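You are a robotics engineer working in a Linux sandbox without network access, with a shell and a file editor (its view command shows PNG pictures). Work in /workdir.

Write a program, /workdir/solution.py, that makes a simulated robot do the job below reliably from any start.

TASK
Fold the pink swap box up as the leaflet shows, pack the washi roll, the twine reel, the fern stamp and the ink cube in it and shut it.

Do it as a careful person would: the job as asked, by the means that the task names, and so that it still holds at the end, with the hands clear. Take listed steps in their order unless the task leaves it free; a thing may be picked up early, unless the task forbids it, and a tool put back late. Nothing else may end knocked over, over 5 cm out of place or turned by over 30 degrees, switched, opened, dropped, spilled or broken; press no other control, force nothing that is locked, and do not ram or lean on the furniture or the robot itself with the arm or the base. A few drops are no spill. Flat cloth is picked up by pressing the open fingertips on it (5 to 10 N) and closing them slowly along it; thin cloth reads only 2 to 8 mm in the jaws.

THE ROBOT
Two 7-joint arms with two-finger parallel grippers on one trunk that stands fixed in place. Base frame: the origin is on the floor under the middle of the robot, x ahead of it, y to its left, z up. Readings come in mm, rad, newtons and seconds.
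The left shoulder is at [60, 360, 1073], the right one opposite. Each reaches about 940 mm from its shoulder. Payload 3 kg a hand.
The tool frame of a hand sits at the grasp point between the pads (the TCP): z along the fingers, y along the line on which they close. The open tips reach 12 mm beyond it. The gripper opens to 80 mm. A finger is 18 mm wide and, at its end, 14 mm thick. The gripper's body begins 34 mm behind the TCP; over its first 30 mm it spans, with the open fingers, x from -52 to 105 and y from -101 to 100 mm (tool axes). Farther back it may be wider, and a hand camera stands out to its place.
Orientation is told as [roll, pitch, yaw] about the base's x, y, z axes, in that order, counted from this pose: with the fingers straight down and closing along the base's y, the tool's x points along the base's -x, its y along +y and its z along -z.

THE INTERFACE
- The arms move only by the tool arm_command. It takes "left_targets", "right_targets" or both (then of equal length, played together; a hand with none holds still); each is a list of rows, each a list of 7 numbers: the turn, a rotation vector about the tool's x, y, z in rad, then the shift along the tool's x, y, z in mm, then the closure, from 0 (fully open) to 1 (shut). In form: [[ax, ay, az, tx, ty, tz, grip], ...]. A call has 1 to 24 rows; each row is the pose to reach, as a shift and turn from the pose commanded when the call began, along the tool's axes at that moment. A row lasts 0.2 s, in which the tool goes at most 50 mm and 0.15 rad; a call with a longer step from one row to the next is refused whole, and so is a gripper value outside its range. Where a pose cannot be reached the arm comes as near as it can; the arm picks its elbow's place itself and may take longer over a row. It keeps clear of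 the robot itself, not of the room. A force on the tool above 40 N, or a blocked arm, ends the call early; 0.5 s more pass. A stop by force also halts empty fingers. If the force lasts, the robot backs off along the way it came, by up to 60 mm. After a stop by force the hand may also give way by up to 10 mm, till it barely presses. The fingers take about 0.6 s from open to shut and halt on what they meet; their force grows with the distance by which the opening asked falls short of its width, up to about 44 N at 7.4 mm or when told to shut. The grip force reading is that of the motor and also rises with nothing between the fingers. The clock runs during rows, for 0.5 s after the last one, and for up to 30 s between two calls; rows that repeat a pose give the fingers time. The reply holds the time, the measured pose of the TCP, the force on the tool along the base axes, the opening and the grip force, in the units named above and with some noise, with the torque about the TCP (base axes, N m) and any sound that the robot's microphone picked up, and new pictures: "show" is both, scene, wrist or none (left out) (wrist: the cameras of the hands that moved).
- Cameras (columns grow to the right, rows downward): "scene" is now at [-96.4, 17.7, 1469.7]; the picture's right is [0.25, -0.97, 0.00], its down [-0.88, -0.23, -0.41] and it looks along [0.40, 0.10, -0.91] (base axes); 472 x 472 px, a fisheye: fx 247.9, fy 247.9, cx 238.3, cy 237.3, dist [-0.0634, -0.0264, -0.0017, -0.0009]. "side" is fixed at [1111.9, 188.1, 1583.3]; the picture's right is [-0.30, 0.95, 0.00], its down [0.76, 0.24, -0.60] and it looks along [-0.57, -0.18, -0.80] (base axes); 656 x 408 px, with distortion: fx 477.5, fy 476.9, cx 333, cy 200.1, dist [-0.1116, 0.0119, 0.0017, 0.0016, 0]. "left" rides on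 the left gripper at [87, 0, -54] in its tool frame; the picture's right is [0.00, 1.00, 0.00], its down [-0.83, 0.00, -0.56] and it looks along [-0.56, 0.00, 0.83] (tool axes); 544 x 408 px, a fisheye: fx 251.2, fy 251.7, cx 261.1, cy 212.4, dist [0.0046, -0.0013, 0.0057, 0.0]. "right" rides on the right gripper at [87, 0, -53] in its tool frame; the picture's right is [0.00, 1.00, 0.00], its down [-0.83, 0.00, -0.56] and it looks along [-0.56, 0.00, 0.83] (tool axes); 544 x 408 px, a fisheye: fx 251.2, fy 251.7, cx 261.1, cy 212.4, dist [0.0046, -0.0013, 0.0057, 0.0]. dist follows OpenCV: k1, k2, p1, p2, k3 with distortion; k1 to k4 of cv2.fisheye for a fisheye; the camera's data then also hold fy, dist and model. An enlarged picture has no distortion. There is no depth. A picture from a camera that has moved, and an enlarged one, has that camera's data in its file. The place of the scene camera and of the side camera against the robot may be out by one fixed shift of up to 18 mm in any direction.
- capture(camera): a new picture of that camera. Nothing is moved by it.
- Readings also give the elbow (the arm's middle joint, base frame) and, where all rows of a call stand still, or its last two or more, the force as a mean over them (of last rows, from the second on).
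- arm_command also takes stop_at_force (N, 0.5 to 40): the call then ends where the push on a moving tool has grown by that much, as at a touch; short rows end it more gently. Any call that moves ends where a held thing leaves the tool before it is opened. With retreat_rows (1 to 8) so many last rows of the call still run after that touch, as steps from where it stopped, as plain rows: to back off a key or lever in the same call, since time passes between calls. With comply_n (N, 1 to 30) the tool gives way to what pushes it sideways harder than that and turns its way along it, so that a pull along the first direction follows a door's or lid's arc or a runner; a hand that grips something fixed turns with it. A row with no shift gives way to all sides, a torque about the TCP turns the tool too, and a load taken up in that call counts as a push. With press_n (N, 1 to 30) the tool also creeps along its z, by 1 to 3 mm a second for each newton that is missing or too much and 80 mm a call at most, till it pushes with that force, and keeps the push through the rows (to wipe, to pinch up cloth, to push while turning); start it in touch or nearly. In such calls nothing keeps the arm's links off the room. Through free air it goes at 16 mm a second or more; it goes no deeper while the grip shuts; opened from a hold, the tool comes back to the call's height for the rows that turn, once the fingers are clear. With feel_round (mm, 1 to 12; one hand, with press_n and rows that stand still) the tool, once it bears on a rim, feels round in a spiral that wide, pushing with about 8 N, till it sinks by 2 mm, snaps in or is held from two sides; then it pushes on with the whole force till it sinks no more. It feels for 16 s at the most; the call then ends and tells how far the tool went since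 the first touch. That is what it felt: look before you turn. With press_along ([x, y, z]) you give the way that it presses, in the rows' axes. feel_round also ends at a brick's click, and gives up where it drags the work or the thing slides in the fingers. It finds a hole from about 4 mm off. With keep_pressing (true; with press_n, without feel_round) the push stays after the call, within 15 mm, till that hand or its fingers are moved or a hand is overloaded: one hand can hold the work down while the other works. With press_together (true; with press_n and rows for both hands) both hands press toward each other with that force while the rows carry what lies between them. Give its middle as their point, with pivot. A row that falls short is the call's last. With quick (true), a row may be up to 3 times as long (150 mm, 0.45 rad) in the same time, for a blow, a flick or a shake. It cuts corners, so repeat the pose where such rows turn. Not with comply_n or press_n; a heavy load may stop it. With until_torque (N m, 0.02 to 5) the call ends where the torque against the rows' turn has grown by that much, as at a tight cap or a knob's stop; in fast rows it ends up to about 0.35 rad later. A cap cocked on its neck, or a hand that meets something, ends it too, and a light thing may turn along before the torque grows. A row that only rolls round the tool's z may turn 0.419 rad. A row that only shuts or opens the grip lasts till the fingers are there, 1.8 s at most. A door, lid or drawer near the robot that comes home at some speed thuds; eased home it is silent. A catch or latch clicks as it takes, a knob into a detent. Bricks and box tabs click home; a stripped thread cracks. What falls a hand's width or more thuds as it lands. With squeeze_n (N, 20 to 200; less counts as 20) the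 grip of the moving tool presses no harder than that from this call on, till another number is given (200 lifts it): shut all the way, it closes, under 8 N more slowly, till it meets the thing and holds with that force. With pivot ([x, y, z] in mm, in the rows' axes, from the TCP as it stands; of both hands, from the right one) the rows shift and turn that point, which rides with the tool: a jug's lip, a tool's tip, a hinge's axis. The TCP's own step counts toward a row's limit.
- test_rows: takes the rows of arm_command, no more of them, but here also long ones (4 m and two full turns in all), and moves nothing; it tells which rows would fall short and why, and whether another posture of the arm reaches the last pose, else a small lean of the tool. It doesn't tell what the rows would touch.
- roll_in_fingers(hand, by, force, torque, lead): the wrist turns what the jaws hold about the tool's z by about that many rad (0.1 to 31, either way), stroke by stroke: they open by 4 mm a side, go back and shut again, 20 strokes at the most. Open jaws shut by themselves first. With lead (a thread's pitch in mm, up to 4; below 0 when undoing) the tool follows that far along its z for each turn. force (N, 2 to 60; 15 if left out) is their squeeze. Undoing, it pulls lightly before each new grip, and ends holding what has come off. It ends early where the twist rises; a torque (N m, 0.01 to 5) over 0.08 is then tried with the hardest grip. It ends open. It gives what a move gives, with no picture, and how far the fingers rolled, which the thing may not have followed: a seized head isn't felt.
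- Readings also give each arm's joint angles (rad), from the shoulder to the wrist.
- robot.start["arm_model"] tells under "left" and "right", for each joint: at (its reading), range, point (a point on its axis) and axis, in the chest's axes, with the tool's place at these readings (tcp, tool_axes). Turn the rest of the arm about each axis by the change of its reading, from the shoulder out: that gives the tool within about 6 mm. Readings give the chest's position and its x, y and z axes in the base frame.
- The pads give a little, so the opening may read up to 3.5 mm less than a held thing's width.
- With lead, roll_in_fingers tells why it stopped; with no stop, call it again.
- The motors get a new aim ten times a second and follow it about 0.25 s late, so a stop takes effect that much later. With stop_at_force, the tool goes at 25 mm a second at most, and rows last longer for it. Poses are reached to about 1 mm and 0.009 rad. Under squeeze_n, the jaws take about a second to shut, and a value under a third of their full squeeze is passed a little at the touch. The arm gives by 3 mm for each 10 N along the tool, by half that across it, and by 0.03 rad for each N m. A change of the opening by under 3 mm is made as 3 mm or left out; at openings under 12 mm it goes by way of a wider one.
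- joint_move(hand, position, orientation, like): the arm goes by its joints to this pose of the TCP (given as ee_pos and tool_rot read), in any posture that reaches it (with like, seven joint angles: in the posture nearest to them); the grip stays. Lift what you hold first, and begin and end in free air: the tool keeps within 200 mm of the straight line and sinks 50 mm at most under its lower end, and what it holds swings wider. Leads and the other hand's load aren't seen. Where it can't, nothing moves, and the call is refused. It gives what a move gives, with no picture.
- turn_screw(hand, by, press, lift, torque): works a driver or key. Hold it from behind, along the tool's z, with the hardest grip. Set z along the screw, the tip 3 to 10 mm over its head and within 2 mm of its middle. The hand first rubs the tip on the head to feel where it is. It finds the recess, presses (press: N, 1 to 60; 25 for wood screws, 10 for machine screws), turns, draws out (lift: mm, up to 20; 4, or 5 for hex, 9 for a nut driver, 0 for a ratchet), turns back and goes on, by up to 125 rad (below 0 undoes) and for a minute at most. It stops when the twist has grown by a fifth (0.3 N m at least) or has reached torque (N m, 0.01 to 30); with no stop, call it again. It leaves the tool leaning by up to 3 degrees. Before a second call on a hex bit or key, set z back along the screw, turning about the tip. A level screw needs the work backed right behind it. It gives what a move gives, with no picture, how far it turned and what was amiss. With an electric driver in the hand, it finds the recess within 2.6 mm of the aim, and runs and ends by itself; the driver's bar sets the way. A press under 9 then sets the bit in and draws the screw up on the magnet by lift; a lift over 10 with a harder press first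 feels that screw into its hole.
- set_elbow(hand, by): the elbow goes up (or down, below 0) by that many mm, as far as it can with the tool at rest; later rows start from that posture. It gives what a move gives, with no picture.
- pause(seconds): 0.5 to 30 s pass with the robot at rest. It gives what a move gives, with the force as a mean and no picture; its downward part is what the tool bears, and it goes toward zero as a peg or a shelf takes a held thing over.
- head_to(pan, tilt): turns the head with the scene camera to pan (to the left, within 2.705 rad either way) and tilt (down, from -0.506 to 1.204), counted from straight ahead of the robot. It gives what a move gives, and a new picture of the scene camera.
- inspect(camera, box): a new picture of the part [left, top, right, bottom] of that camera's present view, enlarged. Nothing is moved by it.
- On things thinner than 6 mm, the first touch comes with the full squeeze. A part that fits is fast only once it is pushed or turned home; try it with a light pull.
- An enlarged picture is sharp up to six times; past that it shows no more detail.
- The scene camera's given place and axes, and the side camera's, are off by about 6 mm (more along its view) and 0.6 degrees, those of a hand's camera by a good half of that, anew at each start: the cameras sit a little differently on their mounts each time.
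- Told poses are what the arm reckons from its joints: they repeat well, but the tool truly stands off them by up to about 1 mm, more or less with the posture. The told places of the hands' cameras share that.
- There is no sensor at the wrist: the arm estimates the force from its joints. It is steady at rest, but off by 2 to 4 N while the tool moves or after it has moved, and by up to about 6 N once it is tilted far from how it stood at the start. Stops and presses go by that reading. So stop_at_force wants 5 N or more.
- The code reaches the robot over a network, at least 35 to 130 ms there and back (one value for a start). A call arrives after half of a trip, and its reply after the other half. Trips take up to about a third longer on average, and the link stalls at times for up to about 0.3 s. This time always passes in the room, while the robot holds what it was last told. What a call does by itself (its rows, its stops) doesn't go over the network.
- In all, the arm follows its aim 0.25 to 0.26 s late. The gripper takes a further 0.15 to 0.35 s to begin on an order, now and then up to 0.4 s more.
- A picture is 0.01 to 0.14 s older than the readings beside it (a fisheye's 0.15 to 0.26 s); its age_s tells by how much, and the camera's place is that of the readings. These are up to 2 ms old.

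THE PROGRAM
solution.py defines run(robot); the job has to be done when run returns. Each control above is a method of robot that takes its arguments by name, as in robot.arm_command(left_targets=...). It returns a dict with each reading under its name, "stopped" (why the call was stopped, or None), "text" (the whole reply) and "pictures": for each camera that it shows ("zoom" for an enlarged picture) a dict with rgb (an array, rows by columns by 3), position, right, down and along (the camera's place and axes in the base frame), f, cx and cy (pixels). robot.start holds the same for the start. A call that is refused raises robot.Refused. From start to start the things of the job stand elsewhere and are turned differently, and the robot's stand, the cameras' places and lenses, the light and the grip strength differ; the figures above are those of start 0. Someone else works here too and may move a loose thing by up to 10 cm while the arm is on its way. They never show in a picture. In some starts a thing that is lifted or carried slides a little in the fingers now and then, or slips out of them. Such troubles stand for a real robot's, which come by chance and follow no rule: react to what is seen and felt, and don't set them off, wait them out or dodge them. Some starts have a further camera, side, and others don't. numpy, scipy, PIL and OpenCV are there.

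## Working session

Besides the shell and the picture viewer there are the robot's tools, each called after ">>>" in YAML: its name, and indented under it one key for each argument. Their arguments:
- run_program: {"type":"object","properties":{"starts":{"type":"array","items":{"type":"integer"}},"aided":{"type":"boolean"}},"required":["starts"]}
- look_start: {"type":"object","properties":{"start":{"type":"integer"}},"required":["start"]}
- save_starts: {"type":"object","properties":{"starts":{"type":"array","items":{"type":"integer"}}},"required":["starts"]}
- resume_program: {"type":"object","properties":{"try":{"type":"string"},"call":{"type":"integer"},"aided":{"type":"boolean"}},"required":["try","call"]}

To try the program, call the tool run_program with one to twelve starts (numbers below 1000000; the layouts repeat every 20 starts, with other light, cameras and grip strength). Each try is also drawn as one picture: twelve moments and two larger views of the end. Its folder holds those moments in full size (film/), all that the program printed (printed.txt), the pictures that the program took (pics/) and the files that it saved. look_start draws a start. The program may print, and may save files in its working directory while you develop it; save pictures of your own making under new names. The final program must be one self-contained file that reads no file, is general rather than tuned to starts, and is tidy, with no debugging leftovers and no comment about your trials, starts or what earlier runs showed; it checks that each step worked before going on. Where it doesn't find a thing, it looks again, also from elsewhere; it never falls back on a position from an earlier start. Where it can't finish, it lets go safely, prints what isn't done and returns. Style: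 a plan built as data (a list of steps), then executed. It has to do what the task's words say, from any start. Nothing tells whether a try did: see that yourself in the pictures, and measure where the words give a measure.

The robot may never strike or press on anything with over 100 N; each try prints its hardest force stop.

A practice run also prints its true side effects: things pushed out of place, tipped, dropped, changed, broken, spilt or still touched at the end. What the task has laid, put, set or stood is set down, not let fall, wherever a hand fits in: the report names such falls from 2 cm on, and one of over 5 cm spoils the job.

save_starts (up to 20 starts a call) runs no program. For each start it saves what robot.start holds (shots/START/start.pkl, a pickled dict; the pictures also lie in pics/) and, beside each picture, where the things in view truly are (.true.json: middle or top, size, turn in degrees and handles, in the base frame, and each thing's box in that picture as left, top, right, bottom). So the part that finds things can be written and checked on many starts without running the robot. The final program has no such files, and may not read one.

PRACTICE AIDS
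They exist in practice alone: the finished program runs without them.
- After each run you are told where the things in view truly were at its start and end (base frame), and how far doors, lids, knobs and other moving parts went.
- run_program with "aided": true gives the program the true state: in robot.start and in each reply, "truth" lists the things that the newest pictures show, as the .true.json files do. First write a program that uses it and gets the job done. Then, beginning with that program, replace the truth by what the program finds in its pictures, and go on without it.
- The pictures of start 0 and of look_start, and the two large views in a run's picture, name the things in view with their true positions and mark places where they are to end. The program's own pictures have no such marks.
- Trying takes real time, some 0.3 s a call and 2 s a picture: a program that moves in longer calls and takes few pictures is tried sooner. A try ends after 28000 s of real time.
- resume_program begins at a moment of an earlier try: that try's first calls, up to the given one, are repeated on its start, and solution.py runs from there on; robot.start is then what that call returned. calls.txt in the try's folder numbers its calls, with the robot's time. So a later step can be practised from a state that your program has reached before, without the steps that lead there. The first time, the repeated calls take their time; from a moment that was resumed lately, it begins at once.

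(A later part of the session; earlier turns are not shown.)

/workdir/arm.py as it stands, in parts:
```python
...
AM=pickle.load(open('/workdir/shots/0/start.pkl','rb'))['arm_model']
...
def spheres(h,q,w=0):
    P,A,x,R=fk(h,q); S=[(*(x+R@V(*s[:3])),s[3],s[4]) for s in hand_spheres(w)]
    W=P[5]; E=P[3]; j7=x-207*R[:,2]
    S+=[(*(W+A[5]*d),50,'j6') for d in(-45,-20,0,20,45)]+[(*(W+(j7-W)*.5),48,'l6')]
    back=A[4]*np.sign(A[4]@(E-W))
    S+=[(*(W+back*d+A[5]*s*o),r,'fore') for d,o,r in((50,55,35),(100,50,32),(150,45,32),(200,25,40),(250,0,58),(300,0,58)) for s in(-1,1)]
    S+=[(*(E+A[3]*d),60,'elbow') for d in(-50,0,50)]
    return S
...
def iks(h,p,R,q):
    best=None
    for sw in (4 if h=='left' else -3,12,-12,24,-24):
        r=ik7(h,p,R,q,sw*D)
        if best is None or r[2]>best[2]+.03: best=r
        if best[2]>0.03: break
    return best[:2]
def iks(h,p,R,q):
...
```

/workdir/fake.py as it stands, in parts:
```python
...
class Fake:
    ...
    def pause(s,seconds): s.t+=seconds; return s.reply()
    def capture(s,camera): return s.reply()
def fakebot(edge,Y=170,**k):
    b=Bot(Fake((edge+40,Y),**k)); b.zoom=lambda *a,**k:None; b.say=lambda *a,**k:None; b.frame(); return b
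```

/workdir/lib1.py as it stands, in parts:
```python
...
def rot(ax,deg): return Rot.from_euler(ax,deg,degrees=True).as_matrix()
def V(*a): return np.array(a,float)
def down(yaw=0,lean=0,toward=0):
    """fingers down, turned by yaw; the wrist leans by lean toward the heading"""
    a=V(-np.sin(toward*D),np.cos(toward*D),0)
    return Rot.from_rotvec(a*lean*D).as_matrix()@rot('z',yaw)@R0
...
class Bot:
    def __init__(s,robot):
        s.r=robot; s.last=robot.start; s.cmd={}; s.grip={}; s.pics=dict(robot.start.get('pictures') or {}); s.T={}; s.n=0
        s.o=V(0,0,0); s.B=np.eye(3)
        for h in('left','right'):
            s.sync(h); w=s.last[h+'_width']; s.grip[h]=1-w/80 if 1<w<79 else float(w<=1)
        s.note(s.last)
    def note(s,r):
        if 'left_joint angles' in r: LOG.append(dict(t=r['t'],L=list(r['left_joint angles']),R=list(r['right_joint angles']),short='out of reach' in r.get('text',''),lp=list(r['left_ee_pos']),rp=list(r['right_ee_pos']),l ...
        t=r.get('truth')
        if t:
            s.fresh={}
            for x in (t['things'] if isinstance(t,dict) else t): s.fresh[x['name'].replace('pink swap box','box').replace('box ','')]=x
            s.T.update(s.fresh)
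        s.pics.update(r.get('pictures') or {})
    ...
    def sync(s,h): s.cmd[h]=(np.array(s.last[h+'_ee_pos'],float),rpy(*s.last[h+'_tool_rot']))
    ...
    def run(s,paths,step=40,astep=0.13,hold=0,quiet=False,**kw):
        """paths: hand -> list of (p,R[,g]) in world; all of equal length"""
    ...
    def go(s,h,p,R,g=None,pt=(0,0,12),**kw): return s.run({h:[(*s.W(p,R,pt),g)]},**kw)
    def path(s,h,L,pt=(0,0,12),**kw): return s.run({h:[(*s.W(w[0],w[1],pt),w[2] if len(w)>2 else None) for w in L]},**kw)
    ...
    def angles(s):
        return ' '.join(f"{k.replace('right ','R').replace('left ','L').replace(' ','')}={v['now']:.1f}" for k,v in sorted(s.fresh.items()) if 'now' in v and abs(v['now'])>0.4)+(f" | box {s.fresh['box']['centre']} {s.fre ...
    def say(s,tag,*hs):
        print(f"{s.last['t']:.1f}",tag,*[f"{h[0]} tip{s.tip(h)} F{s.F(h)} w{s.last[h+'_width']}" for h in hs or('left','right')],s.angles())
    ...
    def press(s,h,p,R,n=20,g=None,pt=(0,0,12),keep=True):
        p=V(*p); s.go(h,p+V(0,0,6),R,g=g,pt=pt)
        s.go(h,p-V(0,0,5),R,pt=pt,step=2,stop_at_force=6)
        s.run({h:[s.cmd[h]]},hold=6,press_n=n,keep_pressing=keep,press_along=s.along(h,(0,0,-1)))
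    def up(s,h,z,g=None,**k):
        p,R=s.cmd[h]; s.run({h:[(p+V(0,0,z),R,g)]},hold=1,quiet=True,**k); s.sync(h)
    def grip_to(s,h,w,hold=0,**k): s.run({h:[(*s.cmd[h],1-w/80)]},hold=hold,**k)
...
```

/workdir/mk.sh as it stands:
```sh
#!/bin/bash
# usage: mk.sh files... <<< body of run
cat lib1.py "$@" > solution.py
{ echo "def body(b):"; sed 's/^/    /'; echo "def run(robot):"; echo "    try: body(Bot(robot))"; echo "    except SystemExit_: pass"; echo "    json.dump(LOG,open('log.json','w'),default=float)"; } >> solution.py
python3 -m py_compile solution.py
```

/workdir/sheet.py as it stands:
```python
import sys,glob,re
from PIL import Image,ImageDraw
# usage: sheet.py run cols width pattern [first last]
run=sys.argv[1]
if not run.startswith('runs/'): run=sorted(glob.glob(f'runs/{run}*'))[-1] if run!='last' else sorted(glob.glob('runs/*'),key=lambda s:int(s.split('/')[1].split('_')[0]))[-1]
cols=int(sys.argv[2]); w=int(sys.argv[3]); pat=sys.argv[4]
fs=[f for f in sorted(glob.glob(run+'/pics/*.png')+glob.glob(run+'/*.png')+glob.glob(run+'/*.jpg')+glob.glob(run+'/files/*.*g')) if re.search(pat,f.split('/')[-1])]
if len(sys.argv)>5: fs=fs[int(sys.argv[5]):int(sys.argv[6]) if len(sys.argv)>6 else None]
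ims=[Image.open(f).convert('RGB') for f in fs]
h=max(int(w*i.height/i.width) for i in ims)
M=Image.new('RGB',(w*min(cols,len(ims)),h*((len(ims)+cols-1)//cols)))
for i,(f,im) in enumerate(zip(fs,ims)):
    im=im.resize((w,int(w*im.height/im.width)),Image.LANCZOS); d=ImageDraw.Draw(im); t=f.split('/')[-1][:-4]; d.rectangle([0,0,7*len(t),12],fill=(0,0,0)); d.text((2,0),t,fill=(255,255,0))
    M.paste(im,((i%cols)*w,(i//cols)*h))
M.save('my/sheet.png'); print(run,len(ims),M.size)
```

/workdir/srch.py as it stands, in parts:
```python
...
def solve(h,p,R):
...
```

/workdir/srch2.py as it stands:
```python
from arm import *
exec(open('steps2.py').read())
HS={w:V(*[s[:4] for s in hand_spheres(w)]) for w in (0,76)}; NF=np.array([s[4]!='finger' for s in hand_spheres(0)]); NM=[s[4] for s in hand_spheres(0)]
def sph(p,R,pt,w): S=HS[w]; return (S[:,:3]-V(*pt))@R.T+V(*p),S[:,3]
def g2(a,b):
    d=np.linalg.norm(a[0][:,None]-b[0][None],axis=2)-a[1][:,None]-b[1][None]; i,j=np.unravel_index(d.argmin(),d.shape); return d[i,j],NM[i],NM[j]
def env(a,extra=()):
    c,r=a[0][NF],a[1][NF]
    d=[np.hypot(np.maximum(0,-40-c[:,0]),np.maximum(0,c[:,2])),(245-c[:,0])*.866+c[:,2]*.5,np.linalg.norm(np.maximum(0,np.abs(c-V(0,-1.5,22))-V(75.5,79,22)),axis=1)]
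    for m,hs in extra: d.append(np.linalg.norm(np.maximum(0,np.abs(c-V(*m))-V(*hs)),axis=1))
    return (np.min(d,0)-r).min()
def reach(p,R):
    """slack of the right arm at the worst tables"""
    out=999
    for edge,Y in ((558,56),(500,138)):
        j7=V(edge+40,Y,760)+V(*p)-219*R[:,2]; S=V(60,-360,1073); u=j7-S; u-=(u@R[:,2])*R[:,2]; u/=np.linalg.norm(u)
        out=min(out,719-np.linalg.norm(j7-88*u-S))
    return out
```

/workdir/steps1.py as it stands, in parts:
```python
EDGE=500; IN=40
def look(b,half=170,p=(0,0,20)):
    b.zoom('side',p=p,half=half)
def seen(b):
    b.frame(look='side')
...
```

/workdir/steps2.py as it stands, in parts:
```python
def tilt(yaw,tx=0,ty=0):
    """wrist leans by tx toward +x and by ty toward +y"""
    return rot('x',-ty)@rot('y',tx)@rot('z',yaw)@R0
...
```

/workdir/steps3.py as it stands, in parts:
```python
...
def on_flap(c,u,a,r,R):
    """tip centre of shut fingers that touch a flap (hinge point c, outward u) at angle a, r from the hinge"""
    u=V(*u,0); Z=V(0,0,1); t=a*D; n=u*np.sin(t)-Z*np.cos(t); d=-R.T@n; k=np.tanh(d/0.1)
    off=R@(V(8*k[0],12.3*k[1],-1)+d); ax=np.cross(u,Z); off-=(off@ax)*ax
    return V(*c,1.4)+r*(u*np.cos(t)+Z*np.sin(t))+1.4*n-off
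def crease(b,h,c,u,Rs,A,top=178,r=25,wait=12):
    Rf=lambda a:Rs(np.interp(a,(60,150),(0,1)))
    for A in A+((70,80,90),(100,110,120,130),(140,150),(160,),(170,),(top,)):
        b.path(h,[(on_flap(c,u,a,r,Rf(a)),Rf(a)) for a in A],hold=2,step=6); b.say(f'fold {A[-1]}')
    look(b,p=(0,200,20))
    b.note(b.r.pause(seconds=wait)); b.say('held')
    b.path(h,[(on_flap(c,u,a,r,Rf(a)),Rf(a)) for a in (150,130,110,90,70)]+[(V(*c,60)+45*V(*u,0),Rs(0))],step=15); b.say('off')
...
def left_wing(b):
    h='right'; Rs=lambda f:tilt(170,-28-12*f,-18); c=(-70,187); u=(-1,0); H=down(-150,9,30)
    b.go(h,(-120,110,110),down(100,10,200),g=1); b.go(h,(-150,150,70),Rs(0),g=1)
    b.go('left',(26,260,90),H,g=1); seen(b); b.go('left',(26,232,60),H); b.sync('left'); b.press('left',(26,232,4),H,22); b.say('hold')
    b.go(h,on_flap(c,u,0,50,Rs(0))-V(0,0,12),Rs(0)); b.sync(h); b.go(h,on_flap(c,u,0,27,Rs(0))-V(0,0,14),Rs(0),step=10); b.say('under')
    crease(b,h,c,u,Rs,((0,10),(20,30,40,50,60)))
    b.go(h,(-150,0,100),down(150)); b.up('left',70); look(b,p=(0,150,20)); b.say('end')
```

View /workdir/runs/033_start0/film.png

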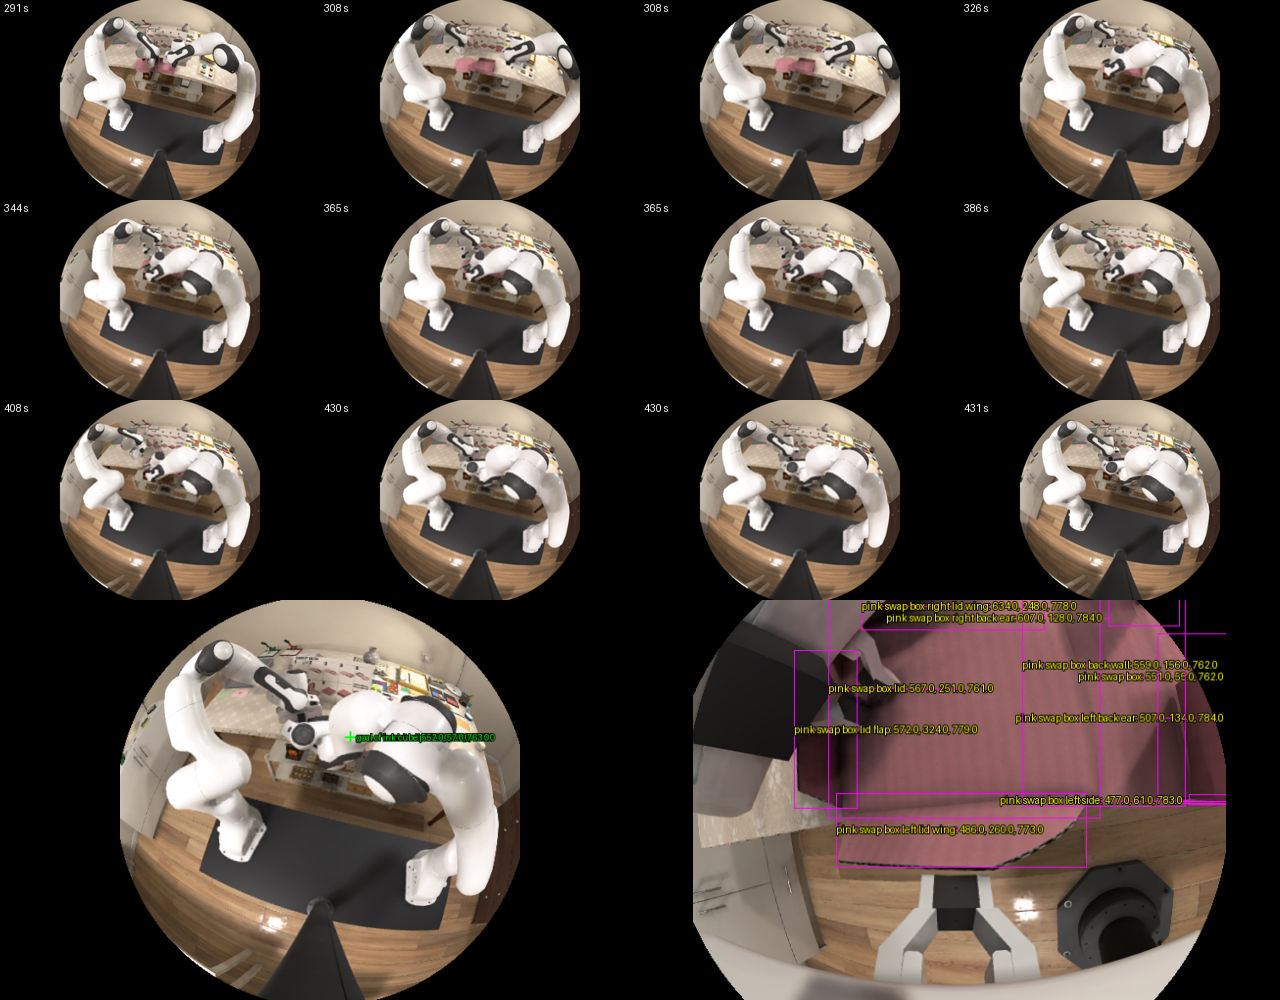

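```bash
cd /workdir; cat > srch3.py <<'E'
from srch2 import *
from srch import solve
exec(open('steps3.py').read())
RW=((66,205,18),(5,55,18)); TK=((0,265,18),(62,5,18))
class Arms:
    """warm-started IK for optimisers"""
    def __init__(s): s.q={}
    def get(s,key,h,p,R):
        if key not in s.q: s.q[key]=solve(h,p,R)[0]
        q=s.q[key]
        for _ in range(2): q,e=iks(h,p,R,q)
        rg=V(*AM[h]['range']); return q,e,np.minimum(q-rg[:,0],rg[:,1]-q).min()
E
time python3 - <<'E'
from srch3 import *
from scipy.optimize import minimize
def make(wbase):
  A=Arms()
  def ev(v,verbose=False):
    xh,yh,hy,hl,wy,l1,ty,yw=v; wh=76
    R=down(hy,hl,hy+180); H=sph((xh,yh,4),R,(0,0,12),wh)
    f=[V(xh,yh,0)+s*(wh/2+7)*R[:,1] for s in(-1,1)]; f.sort(key=lambda p:p[0])
    Rs=[tilt(wbase+wy,-l,ty) for l in(28,l1)]; P=[on_flap((-70,yw),(-1,0),a,25,r) for a,r in zip((60,175),Rs)]
    Ws=[sph(p,r,(0,0,12),0) for p,r in zip(P,Rs)]
    G=(999,); lim=9; err=0
    for edge,Y in ((358,67),(500,138)):
        o=V(edge+40,Y,760); qh,e,m=A.get((edge,'h'),'left',o+V(xh,yh,4)-12*R[:,2],R); lim=min(lim,m); err=max(err,e)
        qw,e,m=A.get((edge,'w'),'right',o+P[1]-12*Rs[1][:,2],Rs[1]); lim=min(lim,m); err=max(err,e)
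        a=spheres('left',qh,wh); b=spheres('right',qw,0); X=V(*[s[:4] for s in a]);Yy=V(*[s[:4] for s in b])
        d=np.linalg.norm(X[:,None,:3]-Yy[None,:,:3],axis=2)-X[:,None,3]-Yy[None,:,3]
        big=np.array([s[4] in('j6','wrist','fore','l6','elbow') for s in a])[:,None]|np.array([s[4] in('j6','wrist','fore','l6','elbow') for s in b])[None]
        d=d-big*12; i,j=np.unravel_index(d.argmin(),d.shape); G=min(G,(d[i,j],a[i][4],b[j][4],edge))
    m=dict(gap=G[0]-30,he=env(H,[RW,TK])-3,we=min(env(w,[TK]) for w in Ws)-5,reach=min(reach(p,r) for p,r in zip(P,Rs))-10,px=(14-f[0][0])*.7+5,fin=min(min(42-p[0],245-p[1],p[1]-130,p[0]+15) for p in f)+5,lim=(lim-.08)*200-err*5,yw=min(yw-168,247-yw)+5,ty=28+ty,l=55-l1)
    if verbose: print(wbase,np.round(v),G[1:],{k:round(x) for k,x in m.items()})
    x=V(*m.values()); return 3*np.log(np.exp(-x/3).sum())
  return ev
for wb,v in ((180,[24,185,-160,15,10,45,-15,215]),(180,[14,205,-135,25,-20,40,-17,175]),(180,[24,200,-160,15,-20,45,-20,175])):
    ev=make(wb); v=V(*v); r=minimize(ev,v,method='Nelder-Mead',options=dict(maxfev=260,initial_simplex=np.r_[[v],v+np.eye(8)*7])); ev(r.x,True)
E
```

```text
180 [  20.  183. -170.   25.    9.   39.    3.  216.] ('lbox', 'cam', 500) {'gap': 1, 'he': 6, 'we': 6, 'reach': -5, 'px': 6, 'fin': 14, 'lim': -1, 'yw': 36, 'ty': 31, 'l': 16}
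180 [  17.  195. -158.   24.  -24.   45.   -9.  186.] ('j6', 'j6', 358) {'gap': 12, 'he': 7, 'we': 20, 'reach': 48, 'px': 15, 'fin': 13, 'lim': 80, 'yw': 23, 'ty': 19, 'l': 10}
180 [  16.  195. -158.   24.  -27.   44.   -7.  181.] ('j6', 'j6', 358) {'gap': 13, 'he': 7, 'we': 20, 'reach': 48, 'px': 15, 'fin': 14, 'lim': 80, 'yw': 18, 'ty': 21, 'l': 11}
real	0m25.138s
user	0m24.901s
sys	0m0.124s
```

```bash
cd /workdir; python3 - <<'E'
s=open('steps3.py').read()
s=s.replace("Rs=lambda f:tilt(170,-28-12*f,-18); c=(-70,187); u=(-1,0); H=down(-150,9,30)","Rs=lambda f:tilt(155,-28-16*f,-8); c=(-70,184); u=(-1,0); H=down(-158,24,22)")
s=s.replace("b.go('left',(26,260,90),H,g=1); seen(b); b.go('left',(26,232,60),H); b.sync('left'); b.press('left',(26,232,4),H,22)","b.go('left',(16,230,100),H,g=0.05); seen(b); b.go('left',(16,195,60),H); b.sync('left'); b.press('left',(16,195,6),H,22)")
s=s.replace("def crease(b,h,c,u,Rs,A,top=178,r=25,wait=12):\n","def crease(b,h,c,u,Rs,A,top=174,wait=12):\n    r=lambda a:np.interp(a,(0,60,130),(29,27,25))\n").replace("on_flap(c,u,a,r,Rf(a))","on_flap(c,u,a,r(a),Rf(a))").replace("(160,),(170,),(top,)","(160,),(top,)")
open('steps3.py','w').write(s)
s=open('lib1.py').read()
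s=s.replace("if 'now' in v and abs(v['now'])>0.4)","if 'now' in v and abs(v['now'])>0.4 and not any(x in k for x in s.mute))").replace("s.T={}; s.n=0","s.T={}; s.n=0; s.mute=()")
open('lib1.py','w').write(s)
E
./mk.sh steps1.py steps2.py steps3.py <<'E'
b.mute=('ear','side','inner','top','front'); seen(b); left_wing(b)
E
```

```text
(no output)
```

>>> resume_program:
  try: "runs/033_start0"
  call: 231
  aided: true

```text
start 0: the program ran to its end; ended at 454 s after 24 calls; force stops 0; side effects: none; picture: runs/034_start0/film.png
truly, at the start (base frame, mm): pink swap box middle [646.0, 144.0, 761.0], turned -1.0 degrees; washi roll middle [679.0, -223.0, 774.0], turned -100.0 degrees; pink swap box inside top [646.0, 146.0, 763.0], turned -1.0 degrees; twine reel middle [665.0, -301.0, 779.0], turned -100.0 degrees; fern stamp middle [601.0, -209.0, 775.0], turned -96.0 degrees; ink cube middle [587.0, -287.0, 774.0], turned -105.0 degrees; pink swap box back wall middle [647.0, 245.0, 761.0], turned to -0.0 degrees (shut 90.0, open 0.0); box leaflet middle [855.0, 217.0, 883.0], turned -89.0 degrees; pink swap box right side middle [742.0, 143.0, 761.0], turned to 0.0 degrees (shut 90.0, open 0.0); pink swap box left side middle [551.0, 145.0, 761.0], turned to 0.0 degrees (shut 90.0, open 0.0); pink swap box right back ear middle [743.0, 243.0, 761.0], turned to 0.0 degrees (shut 90.0, open 0.0); pink swap box left back ear middle [552.0, 245.0, 761.0], turned to 0.0 degrees (shut 90.0, open 0.0); pink swap box front wall middle [645.0, 43.0, 761.0], turned to -0.0 degrees (shut 90.0, open 0.0); pink swap box lid middle [648.0, 340.0, 761.0], turned to 0.0 degrees (shut 90.0, open 0.0); pink swap box wall top middle [645.0, 19.0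, 761.0], turned to 0.0 degrees (shut 90.0, open 0.0); pink swap box right lid wing middle [734.0, 342.0, 761.0], turned to 0.0 degrees (shut 90.0, open 0.0)
truly, at the end (base frame, mm): pink swap box middle [533.0, 57.0, 762.0], turned -1.0 degrees; washi roll middle [679.0, -223.0, 774.0], turned -100.0 degrees; pink swap box inside top [533.0, 59.0, 763.0], turned -1.0 degrees; twine reel middle [665.0, -301.0, 779.0], turned -100.0 degrees; fern stamp middle [601.0, -209.0, 775.0], turned -96.0 degrees; ink cube middle [587.0, -287.0, 774.0], turned -105.0 degrees; pink swap box right lid wing middle [605.0, 255.0, 778.0], turned to 96.0 degrees (shut 90.0, open 0.0); pink swap box lid middle [538.0, 253.0, 761.0], turned to 0.0 degrees (shut 90.0, open 0.0); pink swap box lid flap middle [539.0, 325.0, 778.0], turned to 96.1 degrees (shut 90.0, open 0.0); pink swap box left lid wing middle [471.0, 258.0, 778.0], turned to 98.8 degrees (shut 90.0, open 0.0); pink swap box left side middle [458.0, 59.0, 783.0], turned to 88.6 degrees (shut 90.0, open 0.0); pink swap box back wall middle [535.0, 158.0, 762.0], turned to -0.0 degrees (shut 90.0, open 0.0); pink swap box right back ear middle [585.0, 133.0, 784.0], turned to 87.7 degrees (shut 90.0, open 0.0); pink swap box left back ear middle [484.0, 133.0, 784.0], turned to 92.0 degrees (shut 90.0, open 0.0); pink swap box left front ear middle [484.0, -18.0, 784.0], turned to 89.5 degrees (shut 90.0, open 0.0); pink swap box wall top middle [531.0, -19.0, 805.0], turned to 80.2 degrees (shut 90.0, open 0.0)
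truly, parts that move: pink swap box back wall turns from 90 (shut) to 0 (open) degrees: -0 at the start, -0.4 to -0 on the way, -0 at the end; pink swap box right side turns from 90 (shut) to 0 (open) degrees: 0 at the start, 0 to 88.6 on the way, 88.6 at the end; pink swap box left side turns from 90 (shut) to 0 (open) degrees: 0 at the start, 0 to 88.6 on the way, 88.6 at the end; pink swap box right back ear turns from 90 (shut) to 0 (open) degrees: 0 at the start, 0 to 87.7 on the way, 87.7 at the end; pink swap box left back ear turns from 90 (shut) to 0 (open) degrees: 0 at the start, 0 to 92 on the way, 92 at the end; pink swap box front wall turns from 90 (shut) to 0 (open) degrees: -0 at the start, -0 to 89.6 on the way, 89.4 at the end; pink swap box lid turns from 90 (shut) to 0 (open) degrees: 0 at the start, 0 to 0.2 on the way, 0 at the end; pink swap box wall top turns from 90 (shut) to 0 (open) degrees: 0 at the start, 0 to 80.4 on the way, 80.2 at the end
422.3 hold l tip[ 16.3 194.9   6.4] F[-6.3  1.7 22.1] w76.0 r tip[-150.6  150.6   70.5] F[-0.7 -1.7  0.2] w0.0 lidflap=96.1 Rlidwing=96.0 | box [531.0, 57.0, 762.0] -1.0 tilt 0
424.6 under l tip[ 16.5 195.3   6.3] F[-6.4  1.7 21.4] w76.0 r tip[-109.1  184.9  -23.5] F[-5.2 -0.2 -1.3] w0.0 lidflap=96.1 Rlidwing=96.0 | box [532.0, 57.0, 762.0] -1.0 tilt 0
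426.4 fold 10 l tip[ 16.9 195.3   6.3] F[-4.1 -0.1 21. ] w76.0 r tip[-109.3  183.9   -5.1] F[-2.4 -2.1 -5.9] w0.0 Llidwing=19.5 lidflap=96.1 Rlidwing=96.0 | box [532.0, 57.0, 762.0] -1.0 tilt 0
428.4 fold 60 l tip[ 17.2 194.9   6.4] F[-3.6 -0.1 20.6] w76.0 r tip[-96.4 184.2  14.6] F[-3.9 -1.1 -5.9] w0.0 Llidwing=56.8 lidflap=96.1 Rlidwing=96.0 | box [532.0, 57.0, 762.0] -1.0 tilt 0
429.9 fold 90 l tip[ 18.  195.2   6.3] F[-2.2  0.  23.2] w76.0 r tip[-85.1 184.2  18.2] F[-6.7 -1.9 -3.9] w0.0 Llidwing=80.1 lidflap=96.1 Rlidwing=96.0 | box [533.0, 57.0, 762.0] -1.0 tilt 0
431.9 fold 130 l tip[ 18.1 195.3   6.3] F[-2.1  0.  22.8] w76.0 r tip[-61.6 185.4  19.4] F[-3.8  0.  -2. ] w0.0 Llidwing=123.9 lidflap=96.1 Rlidwing=96.0 | box [533.0, 57.0, 762.0] -1.0 tilt 0
433.7 fold 150 l tip[ 18.4 195.2   6.4] F[-0.7 -0.7 22.3] w76.0 r tip[-42.6 185.6  26.7] F[-6.6 -0.2  1. ] w0.0 Llidwing=140.3 lidflap=96.1 Rlidwing=96.0 | box [533.0, 57.0, 762.0] -1.0 tilt 0
   OFF right 4.3
434.9 fold 160 l tip[ 18.4 195.2   6.3] F[-0.6 -0.6 22.5] w76.0 r tip[-40.5 185.5  24. ] F[-6.6 -1.1  2.3] w0.0 Llidwing=148.2 lidflap=96.1 Rlidwing=96.0 | box [533.0, 57.0, 762.0] -1.0 tilt 0
   OFF right 4.4
436.2 fold 174 l tip[ 18.4 195.2   6.3] F[-0.7 -0.7 22.4] w76.0 r tip[-37.9 185.7  18.8] F[-5.7 -2.2  5.1] w0.0 Llidwing=163.6 lidflap=96.1 Rlidwing=96.0 | box [533.0, 57.0, 762.0] -1.0 tilt 0
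436.2 held l tip[ 18.4 195.2   6.3] F[-0.7 -0.7 22.4] w76.0 r tip[-37.9 185.7  18.8] F[-5.7 -2.2  5.1] w0.0 Llidwing=164.7 lidflap=96.1 Rlidwing=96.0 | box [533.0, 57.0, 762.0] -1.0 tilt 0
451.4 off l tip[ 18.5 195.2   6.3] F[-0.1 -1.1 22.2] w76.0 r tip[-115.1  182.9   59.5] F[-0.1 -0.8  0. ] w0.0 Llidwing=98.8 lidflap=96.1 Rlidwing=96.0 | box [533.0, 57.0, 762.0] -1.0 tilt 0
454.3 end l tip[ 15.8 195.4  67.8] F[ 1.2 -0.9 -2.3] w76.0 r tip[-149.7    0.3   99.3] F[-1.6 -1.6 -0.5] w0.0 Llidwing=98.8 lidflap=96.1 Rlidwing=96.0 | box [533.0, 57.0, 762.0] -1.0 tilt 0
```

```bash
cd /workdir; cat > steps4.py <<'E'
def on_lid(Bd,Ld,s,R,x=0):
    B=Bd*D; c=V(79+43.5*np.cos(B),1.4+43.5*np.sin(B))
    return on_flap((x,c[0]),(0,1),Bd+Ld,s,R)+V(0,0,c[1]-1.4)
def back_wall(b,X,Y):
    h='right'; R=down(180); Wk=tilt(-90,0,25)
    b.go('left',(30,330,120),Wk,g=1); seen(b)
    b.go(h,(0,-76,70),R,g=0.6); b.sync(h); b.go(h,(0,-76,24),R,step=20)
    b.run({h:[(*b.cmd[h],1)]},hold=4,squeeze_n=40)
    b.o=V(X,Y,760); b.B=np.eye(3)
    b.go(h,(0,-76,24),R,step=15,astep=0.05,hold=1); b.say('shifted',h)
    def tip(a): M=rot('x',a); e=V(0,-80,0); b.go(h,e+M@(V(0,-76,24)-e),M@R,astep=0.03,hold=1)
    tip(5); b.say('tipped',h)
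    b.go('left',(0,290,60),Wk); b.sync('left'); b.go('left',(0,290,7),Wk); b.go('left',(0,268,7),Wk,step=10); b.say('under')
    tip(0); b.say('flat')
    Rf=lambda a:tilt(-90,0,np.interp(a,(0,45),(25,40)))
    for A in ((5,10,20),(30,40,50),(60,70,80),(86,91)):
        b.path('left',[(on_lid(a,0,np.interp(a,(0,50),(139,130)),Rf(a)),Rf(a)) for a in A],step=12,hold=2); b.say(f'raise {A[-1]}')
    look(b,220,(0,50,80)); b.r.pause(seconds=5)
    b.path('left',[(on_lid(a,0,130,Rf(a)),Rf(a)) for a in (80,70,60,50,40,32)]+[((0,310,110),Rf(40))],step=20); b.say('off')
    b.grip_to(h,32,hold=2,squeeze_n=200); b.up(h,50); look(b,220,(0,50,80)); b.say('end')
def shut(b):
    h='right'; H=tilt(90,0,-30); Wk=tilt(-90,0,40); pt=(8,0,12)
    b.go(h,(0,-110,90),H,g=0.3); seen(b); b.go(h,(0,-77,60),H,pt=pt); b.sync(h)
    b.press(h,(0,-77,46),H,15,pt=pt); b.say('hold')
    b.go('left',on_lid(30,0,150,Wk),Wk); b.sync('left'); b.go('left',on_lid(30,0,130,Wk),Wk)
    Rf=lambda a:tilt(-90,0,np.interp(a,(30,80),(40,15)))
    for A in (((40,0),(50,0),(60,0),(70,0),(80,0),(90,0)),((90,10),(90,20),(90,30)),((90,40),(90,50),(90,55))):
        b.path('left',[(on_lid(*a,130,Rf(a[1])),Rf(a[1])) for a in A],step=12,hold=2); b.say(f'shut {A[-1]}')
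    look(b,220,(0,0,60)); b.up(h,6); b.go(h,(0,-190,90),H); b.say('let go')
    for A in ((60,65,70),(75,78),(81,84),(87,90),(92,)):
        b.path('left',[(on_lid(90,a,130,Rf(a)),Rf(a)) for a in A],step=5,hold=2); b.say(f'shut {A[-1]}','left')
        if A[-1] in(78,90): look(b,150,(0,0,40))
    b.r.pause(seconds=12)
    for z in (3,5,10,20,40): b.up('left',z); b.say(f'up {z}','left'); b.note(b.r.capture(camera='side')); print(b.angles())
    look(b,150,(0,0,40))
E
./mk.sh steps1.py steps2.py steps3.py steps4.py <<'E'
b.mute=('inner','front'); seen(b); back_wall(b,EDGE+90,60); shut(b)
E
tail -1 runs/034_start0/calls.txt;  T='((558,56),(358,67))' python3 - <<'E'
from fake import *
for edge,Y in ((558,56),(358,67)):
    g=dict(globals()); [exec(compile(open(f).read(),f,'exec'),g) for f in sorted(__import__('glob').glob('steps[0-9].py'))]; g['EDGE']=edge
    b=fakebot(edge+50,Y); b.go('left',(0,220,120),down(-90)); b.go('right',(0,-100,120),down(120)); print(edge)
    g['back_wall'](b,edge+90,Y); g['shut'](b)
E
```

```text
255 454.4 s inspect
558
   back_wall:13 left gap (250, 'lbox', 'body') err 0 lim (1.03, 'left', 4) low (15, 'left', 'cam')
   back_wall:13 left gap (229, 'lbox', 'body') err 0 lim (1.04, 'left', 4) low (15, 'left', 'cam')
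   back_wall:17 left gap (212, 'lbox', 'body') err 0 lim (1.03, 'left', 4) low (15, 'left', 'cam')
   shut:28 left gap (30, 'finger', 'lbox') err 0 lim (1.1, 'left', 4) low (121, 'left', 'cam')
   shut:29 right gap (30, 'finger', 'lbox') err 0 lim (1.04, 'right', 2) low (49, 'right', 'cam')
 | box [648, 56, 761] 0 tilt 0
 | box [648, 56, 761] 0 tilt 0
 | box [648, 56, 761] 0 tilt 0
 | box [648, 56, 761] 0 tilt 0
 | box [648, 56, 761] 0 tilt 0
358
   back_wall:13 left gap (244, 'j6', 'body') err 0 lim (0.41, 'left', 4) low (15, 'left', 'cam')
   back_wall:13 left gap (223, 'j6', 'body') err 0 lim (0.43, 'left', 4) low (15, 'left', 'cam')
   back_wall:17 left gap (212, 'lbox', 'body') err 0 lim (0.39, 'left', 4) low (15, 'left', 'cam')
   shut:28 left gap (30, 'finger', 'lbox') err 0 lim (0.48, 'left', 4) low (121, 'left', 'cam')
   shut:29 right gap (30, 'finger', 'lbox') err 0 lim (0.69, 'right', 4) low (49, 'right', 'cam')
 | box [448, 67, 761] 0 tilt 0
 | box [448, 67, 761] 0 tilt 0
 | box [448, 67, 761] 0 tilt 0
 | box [448, 67, 761] 0 tilt 0
 | box [448, 67, 761] 0 tilt 0
```

>>> resume_program:
  try: "runs/034_start0"
  call: 255
  aided: true

```text
start 0: the program ran to its end; ended at 540 s after 55 calls; force stops 0; side effects: swap box lid is still touched; picture: runs/035_start0/film.png
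truly, at the start (base frame, mm): pink swap box middle [646.0, 144.0, 761.0], turned -1.0 degrees; washi roll middle [679.0, -223.0, 774.0], turned -100.0 degrees; pink swap box inside top [646.0, 146.0, 763.0], turned -1.0 degrees; twine reel middle [665.0, -301.0, 779.0], turned -100.0 degrees; fern stamp middle [601.0, -209.0, 775.0], turned -96.0 degrees; ink cube middle [587.0, -287.0, 774.0], turned -105.0 degrees; pink swap box back wall middle [647.0, 245.0, 761.0], turned to -0.0 degrees (shut 90.0, open 0.0); box leaflet middle [855.0, 217.0, 883.0], turned -89.0 degrees; pink swap box right side middle [742.0, 143.0, 761.0], turned to 0.0 degrees (shut 90.0, open 0.0); pink swap box left side middle [551.0, 145.0, 761.0], turned to 0.0 degrees (shut 90.0, open 0.0); pink swap box right back ear middle [743.0, 243.0, 761.0], turned to 0.0 degrees (shut 90.0, open 0.0); pink swap box left back ear middle [552.0, 245.0, 761.0], turned to 0.0 degrees (shut 90.0, open 0.0); pink swap box front wall middle [645.0, 43.0, 761.0], turned to -0.0 degrees (shut 90.0, open 0.0); pink swap box lid middle [648.0, 340.0, 761.0], turned to 0.0 degrees (shut 90.0, open 0.0); pink swap box wall top middle [645.0, 19.0, 761.0], turned to 0.0 degrees (shut 90.0, open 0.0); pink swap box right lid wing middle [734.0, 342.0, 761.0], turned to 0.0 degrees (shut 90.0, open 0.0)
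truly, at the end (base frame, mm): pink swap box middle [589.0, 26.0, 761.0], turned 0.0 degrees; washi roll middle [679.0, -223.0, 774.0], turned -100.0 degrees; twine reel middle [665.0, -301.0, 779.0], turned -100.0 degrees; fern stamp middle [601.0, -209.0, 775.0], turned -96.0 degrees; ink cube middle [587.0, -287.0, 774.0], turned -105.0 degrees; pink swap box lid flap middle [588.0, -21.0, 870.0], turned to 96.0 degrees (shut 90.0, open 0.0); pink swap box lid middle [589.0, 49.0, 845.0], turned to 64.9 degrees (shut 90.0, open 0.0); pink swap box right lid wing middle [656.0, 37.0, 833.0], turned to 96.0 degrees (shut 90.0, open 0.0); pink swap box left lid wing middle [522.0, 38.0, 833.0], turned to 98.6 degrees (shut 90.0, open 0.0); pink swap box wall top middle [588.0, -50.0, 805.0], turned to 79.4 degrees (shut 90.0, open 0.0); pink swap box front wall middle [588.0, -54.0, 783.0], turned to 89.4 degrees (shut 90.0, open 0.0); pink swap box inner wall middle [588.0, -47.0, 785.0], turned to 99.5 degrees (shut 90.0, open 0.0); pink swap box right side middle [663.0, 25.0, 783.0], turned to 89.3 degrees (shut 90.0, open 0.0); pink swap box left side middle [514.0, 26.0, 783.0], turned to 89.3 degrees (shut 90.0, open 0.0); pink swap box back wall middle [589.0, 108.0, 783.0], turned to 81.7 degrees (shut 90.0, open 0.0); pink swap box right back ear middle [639.0, 101.0, 783.0], turned to 88.9 degrees (shut 90.0, open 0.0)
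truly, parts that move: pink swap box back wall turns from 90 (shut) to 0 (open) degrees: -0 at the start, -0 to 90.6 on the way, 81.7 at the end; pink swap box right side turns from 90 (shut) to 0 (open) degrees: 0 at the start, 0 to 89.3 on the way, 89.3 at the end; pink swap box left side turns from 90 (shut) to 0 (open) degrees: 0 at the start, 0 to 89.3 on the way, 89.3 at the end; pink swap box right back ear turns from 90 (shut) to 0 (open) degrees: 0 at the start, 0 to 89.1 on the way, 88.9 at the end; pink swap box left back ear turns from 90 (shut) to 0 (open) degrees: 0 at the start, 0 to 92 on the way, 91.5 at the end; pink swap box front wall turns from 90 (shut) to 0 (open) degrees: -0 at the start, -0 to 90.5 on the way, 89.4 at the end; pink swap box lid turns from 90 (shut) to 0 (open) degrees: 0 at the start, -0.3 to 91.5 on the way, 64.9 at the end; pink swap box wall top turns from 90 (shut) to 0 (open) degrees: 0 at the start, 0 to 80.3 on the way, 79.4 at the end
88.6 lid=74.7 lidflap=96.1 Rlidwing=96.0 Rside=88.6 walltop=79.4 | box [589.0, 40.0, 761.0] -1.0 tilt 0
519.6 shut 84 l tip[ -0.3 -57.2  62.8] F[ 0.2  0.8 -0.6] w0.0 backwall=90.6 Llidwing=98.7 Lside=88.6 lid=82.0 lidflap=96.1 Rlidwing=96.0 Rside=88.6 walltop=79.4 | box [589.0, 38.0, 761.0] -1.0 tilt 0
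521.4 shut 90 l tip[  0.5 -58.8  50. ] F[1.  1.3 0.6] w0.0 backwall=90.6 Llidwing=98.7 Lside=88.9 lid=88.8 lidflap=96.0 Rlidwing=96.0 Rside=88.9 walltop=79.4 | box [590.0, 38.0, 761.0] -1.0 tilt 0
522.6 shut 92 l tip[  0.6 -58.7  44.9] F[0.3 0.4 0.6] w0.0 backwall=90.6 Llidwing=98.7 Lside=89.3 lid=91.3 lidflap=96.0 Rlidwing=96.0 Rside=89.2 walltop=79.4 | box [590.0, 37.0, 761.0] -1.0 tilt 0
536.2 up 3 l tip[  0.5 -58.6  47.9] F[ 0.8  0.9 -0.8] w0.0 backwall=90.2 Llidwing=98.7 Lside=89.3 lid=90.1 lidflap=96.0 Rlidwing=96.0 Rside=89.3 walltop=79.4 | box [590.0, 37.0, 761.0] -1.0 tilt 0
backwall=90.2 Lbackear=91.5 Llidwing=98.7 Lside=89.3 lid=90.1 lidflap=96.0 Rlidwing=96.0 Rside=89.3 walltop=79.4 | box [590.0, 37.0, 761.0] -1.0 tilt 0
537.2 up 5 l tip[  0.4 -58.8  52.7] F[ 1.7  0.2 -0.1] w0.0 backwall=90.0 Lbackear=91.5 Llidwing=98.7 Lside=89.3 lid=87.8 lidflap=96.0 Rlidwing=96.0 Rside=89.3 walltop=79.4 | box [590.0, 37.0, 761.0] -1.0 tilt 0
backwall=90.0 Lbackear=91.5 Llidwing=98.7 Lside=89.3 lid=87.8 lidflap=96.0 Rlidwing=96.0 Rside=89.3 walltop=79.4 | box [590.0, 37.0, 761.0] -1.0 tilt 0
538.2 up 10 l tip[  0.2 -58.9  63. ] F[ 0.  -0.1 -0.9] w0.0 backwall=87.2 Lbackear=91.5 Llidwing=98.7 Lside=89.3 lid=85.2 lidflap=96.0 Rlidwing=96.0 Rside=89.3 walltop=79.4 | box [589.0, 34.0, 761.0] -1.0 tilt 0
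backwall=87.1 Lbackear=91.5 Llidwing=98.7 Lside=89.3 lid=85.3 lidflap=96.0 Rlidwing=96.0 Rside=89.3 walltop=79.4 | box [589.0, 34.0, 761.0] -1.0 tilt 0
539.3 up 20 l tip[  0.  -59.3  83.1] F[ 1.3  0.9 -1.6] w0.0 backwall=85.0 Llidwing=98.7 Lside=89.3 lid=76.9 lidflap=96.0 Rbackear=89.1 Rlidwing=96.0 Rside=89.3 walltop=79.4 | box [589.0, 28.0, 761.0] -1.0 tilt 0
backwall=85.0 Llidwing=98.7 Lside=89.3 lid=76.9 lidflap=96.0 Rbackear=89.1 Rlidwing=96.0 Rside=89.3 walltop=79.4 | box [589.0, 28.0, 761.0] -1.0 tilt 0
540.3 up 40 l tip[  0.6 -59.5 123.3] F[ 0.7  0.4 -0.1] w0.0 backwall=81.7 Llidwing=98.6 Lside=89.3 lid=64.9 lidflap=96.0 Rbackear=88.9 Rlidwing=96.0 Rside=89.3 walltop=79.4 | box [589.0, 26.0, 761.0] 0.0 tilt 0
backwall=81.7 Llidwing=98.6 Lside=89.3 lid=65.0 lidflap=96.0 Rbackear=88.9 Rlidwing=96.0 Rside=89.3 walltop=79.4 | box [589.0, 26.0, 761.0] 0.0 tilt 0
```

```bash
cd /workdir; cat > pp.sh <<'E'
#!/bin/bash
# last printed, without the named fields
d=$(ls -d runs/* | sort -t/ -k2 -n | tail -1); sed -E "s/ [LR]?(${1:-zzz})=[-0-9.]*//g; s/\.0([],] )/\1/g; s/ +/ /g" $d/printed.txt | cut -c1-${2:-230} | head -${3:-60}
E
chmod +x pp.sh; ./pp.sh 'side|backear|walltop' 200 22; python3 sheet.py last 3 600 'zoom' -6
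```

```text
463.6 shifted r tip[ -0.2 -76.5 24.3] F[-3.4 2. -1. ] w9.4 Llidwing=98.8 lidflap=96.1 | box [590, 59, 762] 0.0 tilt 0
464.9 tipped r tip[ -0.1 -78.5 24.5] F[-2.1 1.6 -1.2] w9.4 Llidwing=98.8 lidflap=96.1 | box [590, 59, 768] 0.0 tilt 5
468.2 under l tip[ 0.2 269.4 7.9] F[ 1. 4.1 -1.9] w0.0 r tip[ 0. -80.4 24.3] F[-1.6 -1.7 -0.3] w9.4 Llidwing=98.8 lidflap=96.1 Rlidwing=96.0 | box [590, 57, 767] 0.0 tilt 4
469.6 flat l tip[ 0.3 269.2 8. ] F[ 1. 2.5 -1.3] w0.0 r tip[ 0. -78. 24.] F[-1.7 -2.2 0.4] w9.4 Llidwing=98.8 lid=3.9 lidflap=96.1 Rlidwing=96.0 | box [590, 57, 762] 0.0 tilt 0
471.8 raise 20 l tip[ -0.1 254.5 55.4] F[ 0.8 2. -1. ] w0.0 r tip[ 0.2 -76.4 24.3] F[-0.7 -0.7 1. ] w9.4 Llidwing=98.8 lid=12.0 lidflap=96.1 Rlidwing=96.0 | box [590, 59, 762] 0.0 tilt 0
474.5 raise 50 l tip[ -0.3 197.7 126.9] F[ 0.1 0.7 -1.9] w0.0 r tip[ 0.3 -76.4 24.3] F[-1.9 -0.2 1.1] w9.4 Llidwing=98.7 lid=13.5 lidflap=96.1 Rlidwing=96.0 | box [590, 59, 763] 0.0 tilt 1
477.3 raise 80 l tip[ 0.1 117. 166.3] F[ 0.4 1.7 -1.5] w0.0 r tip[ 0.3 -76.5 24.2] F[-2.2 0.8 1.1] w9.4 backwall=69.7 Llidwing=98.7 lid=11.9 lidflap=96.1 Rlidwing=96.0 | box [590, 59, 763] 0.0 tilt 1
479.1 raise 91 l tip[ -0.3 83.5 168.8] F[-0.1 2. -0.9] w0.0 r tip[ 0.2 -76.4 24.2] F[-2.5 0.6 0.9] w9.4 backwall=81.9 Llidwing=98.7 lid=11.1 lidflap=96.1 Rlidwing=96.0 | box [590, 59, 763] 0.0 tilt 1
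488.7 off l tip[ 0.4 309.9 110.7] F[ 0.1 0.9 -1.6] w0.0 r tip[ 0.2 -76.5 24.2] F[-1.5 0. -0.7] w9.4 Llidwing=98.7 lidflap=96.1 | box [590, 59, 762] 0.0 tilt 0
491.4 end l tip[ 0.3 309.7 110.3] F[ 0.6 1.1 -1.7] w0.0 r tip[ -0.2 -76.5 74.3] F[-1. 0.2 -2.1] w32.4 Llidwing=98.7 lidflap=96.1 | box [590, 59, 761] 0.0 tilt 0
500.2 hold l tip[ -2.6 311.2 110.6] F[ 1.6 0.3 -1.8] w0.0 r tip[ 0.7 -70.4 50. ] F[-3. -2. 15.7] w54.7 Llidwing=98.7 lidflap=96.1 | box [590, 59, 761] 0.0 tilt 0
506.5 shut (90, 0) l tip[ -0.6 87.7 170. ] F[-0.1 1.5 -0.8] w0.0 r tip[ 0.8 -70.5 50. ] F[-3.1 -2.1 15.8] w54.7 backwall=84.9 Llidwing=98.7 lid=7.0 lidflap=96.1 Rlidwing=96.0 | box [590, 59, 762] 0.0 
508.7 shut (90, 30) l tip[ -0.1 22.5 153.5] F[ 0.7 1.5 -1.6] w0.0 r tip[ 1.1 -71.5 50.1] F[-1.2 -2.2 15. ] w54.7 backwall=90.6 Llidwing=98.7 lid=27.9 lidflap=96.1 Rlidwing=96.0 | box [590, 59, 764] 0.
510.6 shut (90, 55) l tip[ -0.1 -19.3 118.9] F[ 0.9 0.2 -1.2] w0.0 r tip[ 1.2 -71.3 50.1] F[-0.9 -1.6 14.9] w54.7 backwall=90.6 Llidwing=98.7 lid=53.5 lidflap=96.1 Rlidwing=96.0 | box [591, 59, 763] -
513.0 let go l tip[ -0.1 -19.6 118. ] F[ 0.3 1.2 -0.3] w0.0 r tip[ -0.5 -189.3 89.2] F[0.3 1.2 0.5] w54.4 backwall=90.6 Llidwing=98.7 lid=53.3 lidflap=96.1 Rlidwing=96.0 | box [590, 56, 761] -1.0 tilt
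515.8 shut 70 l tip[ -0.1 -42.4 92.1] F[ 0.2 0.6 -1.1] w0.0 backwall=90.6 Llidwing=98.7 lid=66.7 lidflap=96.1 Rlidwing=96.0 | box [590, 45, 761] -1.0 tilt 0
517.8 shut 78 l tip[ 0.2 -52.4 76.3] F[-0. 0.4 -0.1] w0.0 backwall=90.6 Llidwing=98.7 lid=74.7 lidflap=96.1 Rlidwing=96.0 | box [589, 40, 761] -1.0 tilt 0
519.6 shut 84 l tip[ -0.3 -57.2 62.8] F[ 0.2 0.8 -0.6] w0.0 backwall=90.6 Llidwing=98.7 lid=82.0 lidflap=96.1 Rlidwing=96.0 | box [589, 38, 761] -1.0 tilt 0
521.4 shut 90 l tip[ 0.5 -58.8 50. ] F[1. 1.3 0.6] w0.0 backwall=90.6 Llidwing=98.7 lid=88.8 lidflap=96.0 Rlidwing=96.0 | box [590, 38, 761] -1.0 tilt 0
522.6 shut 92 l tip[ 0.6 -58.7 44.9] F[0.3 0.4 0.6] w0.0 backwall=90.6 Llidwing=98.7 lid=91.3 lidflap=96.0 Rlidwing=96.0 | box [590, 37, 761] -1.0 tilt 0
536.2 up 3 l tip[ 0.5 -58.6 47.9] F[ 0.8 0.9 -0.8] w0.0 backwall=90.2 Llidwing=98.7 lid=90.1 lidflap=96.0 Rlidwing=96.0 | box [590, 37, 761] -1.0 tilt 0
backwall=90.2 Llidwing=98.7 lid=90.1 lidflap=96.0 Rlidwing=96.0 | box [590, 37, 761] -1.0 tilt 0
runs/035_start0 6 (1800, 752)
```

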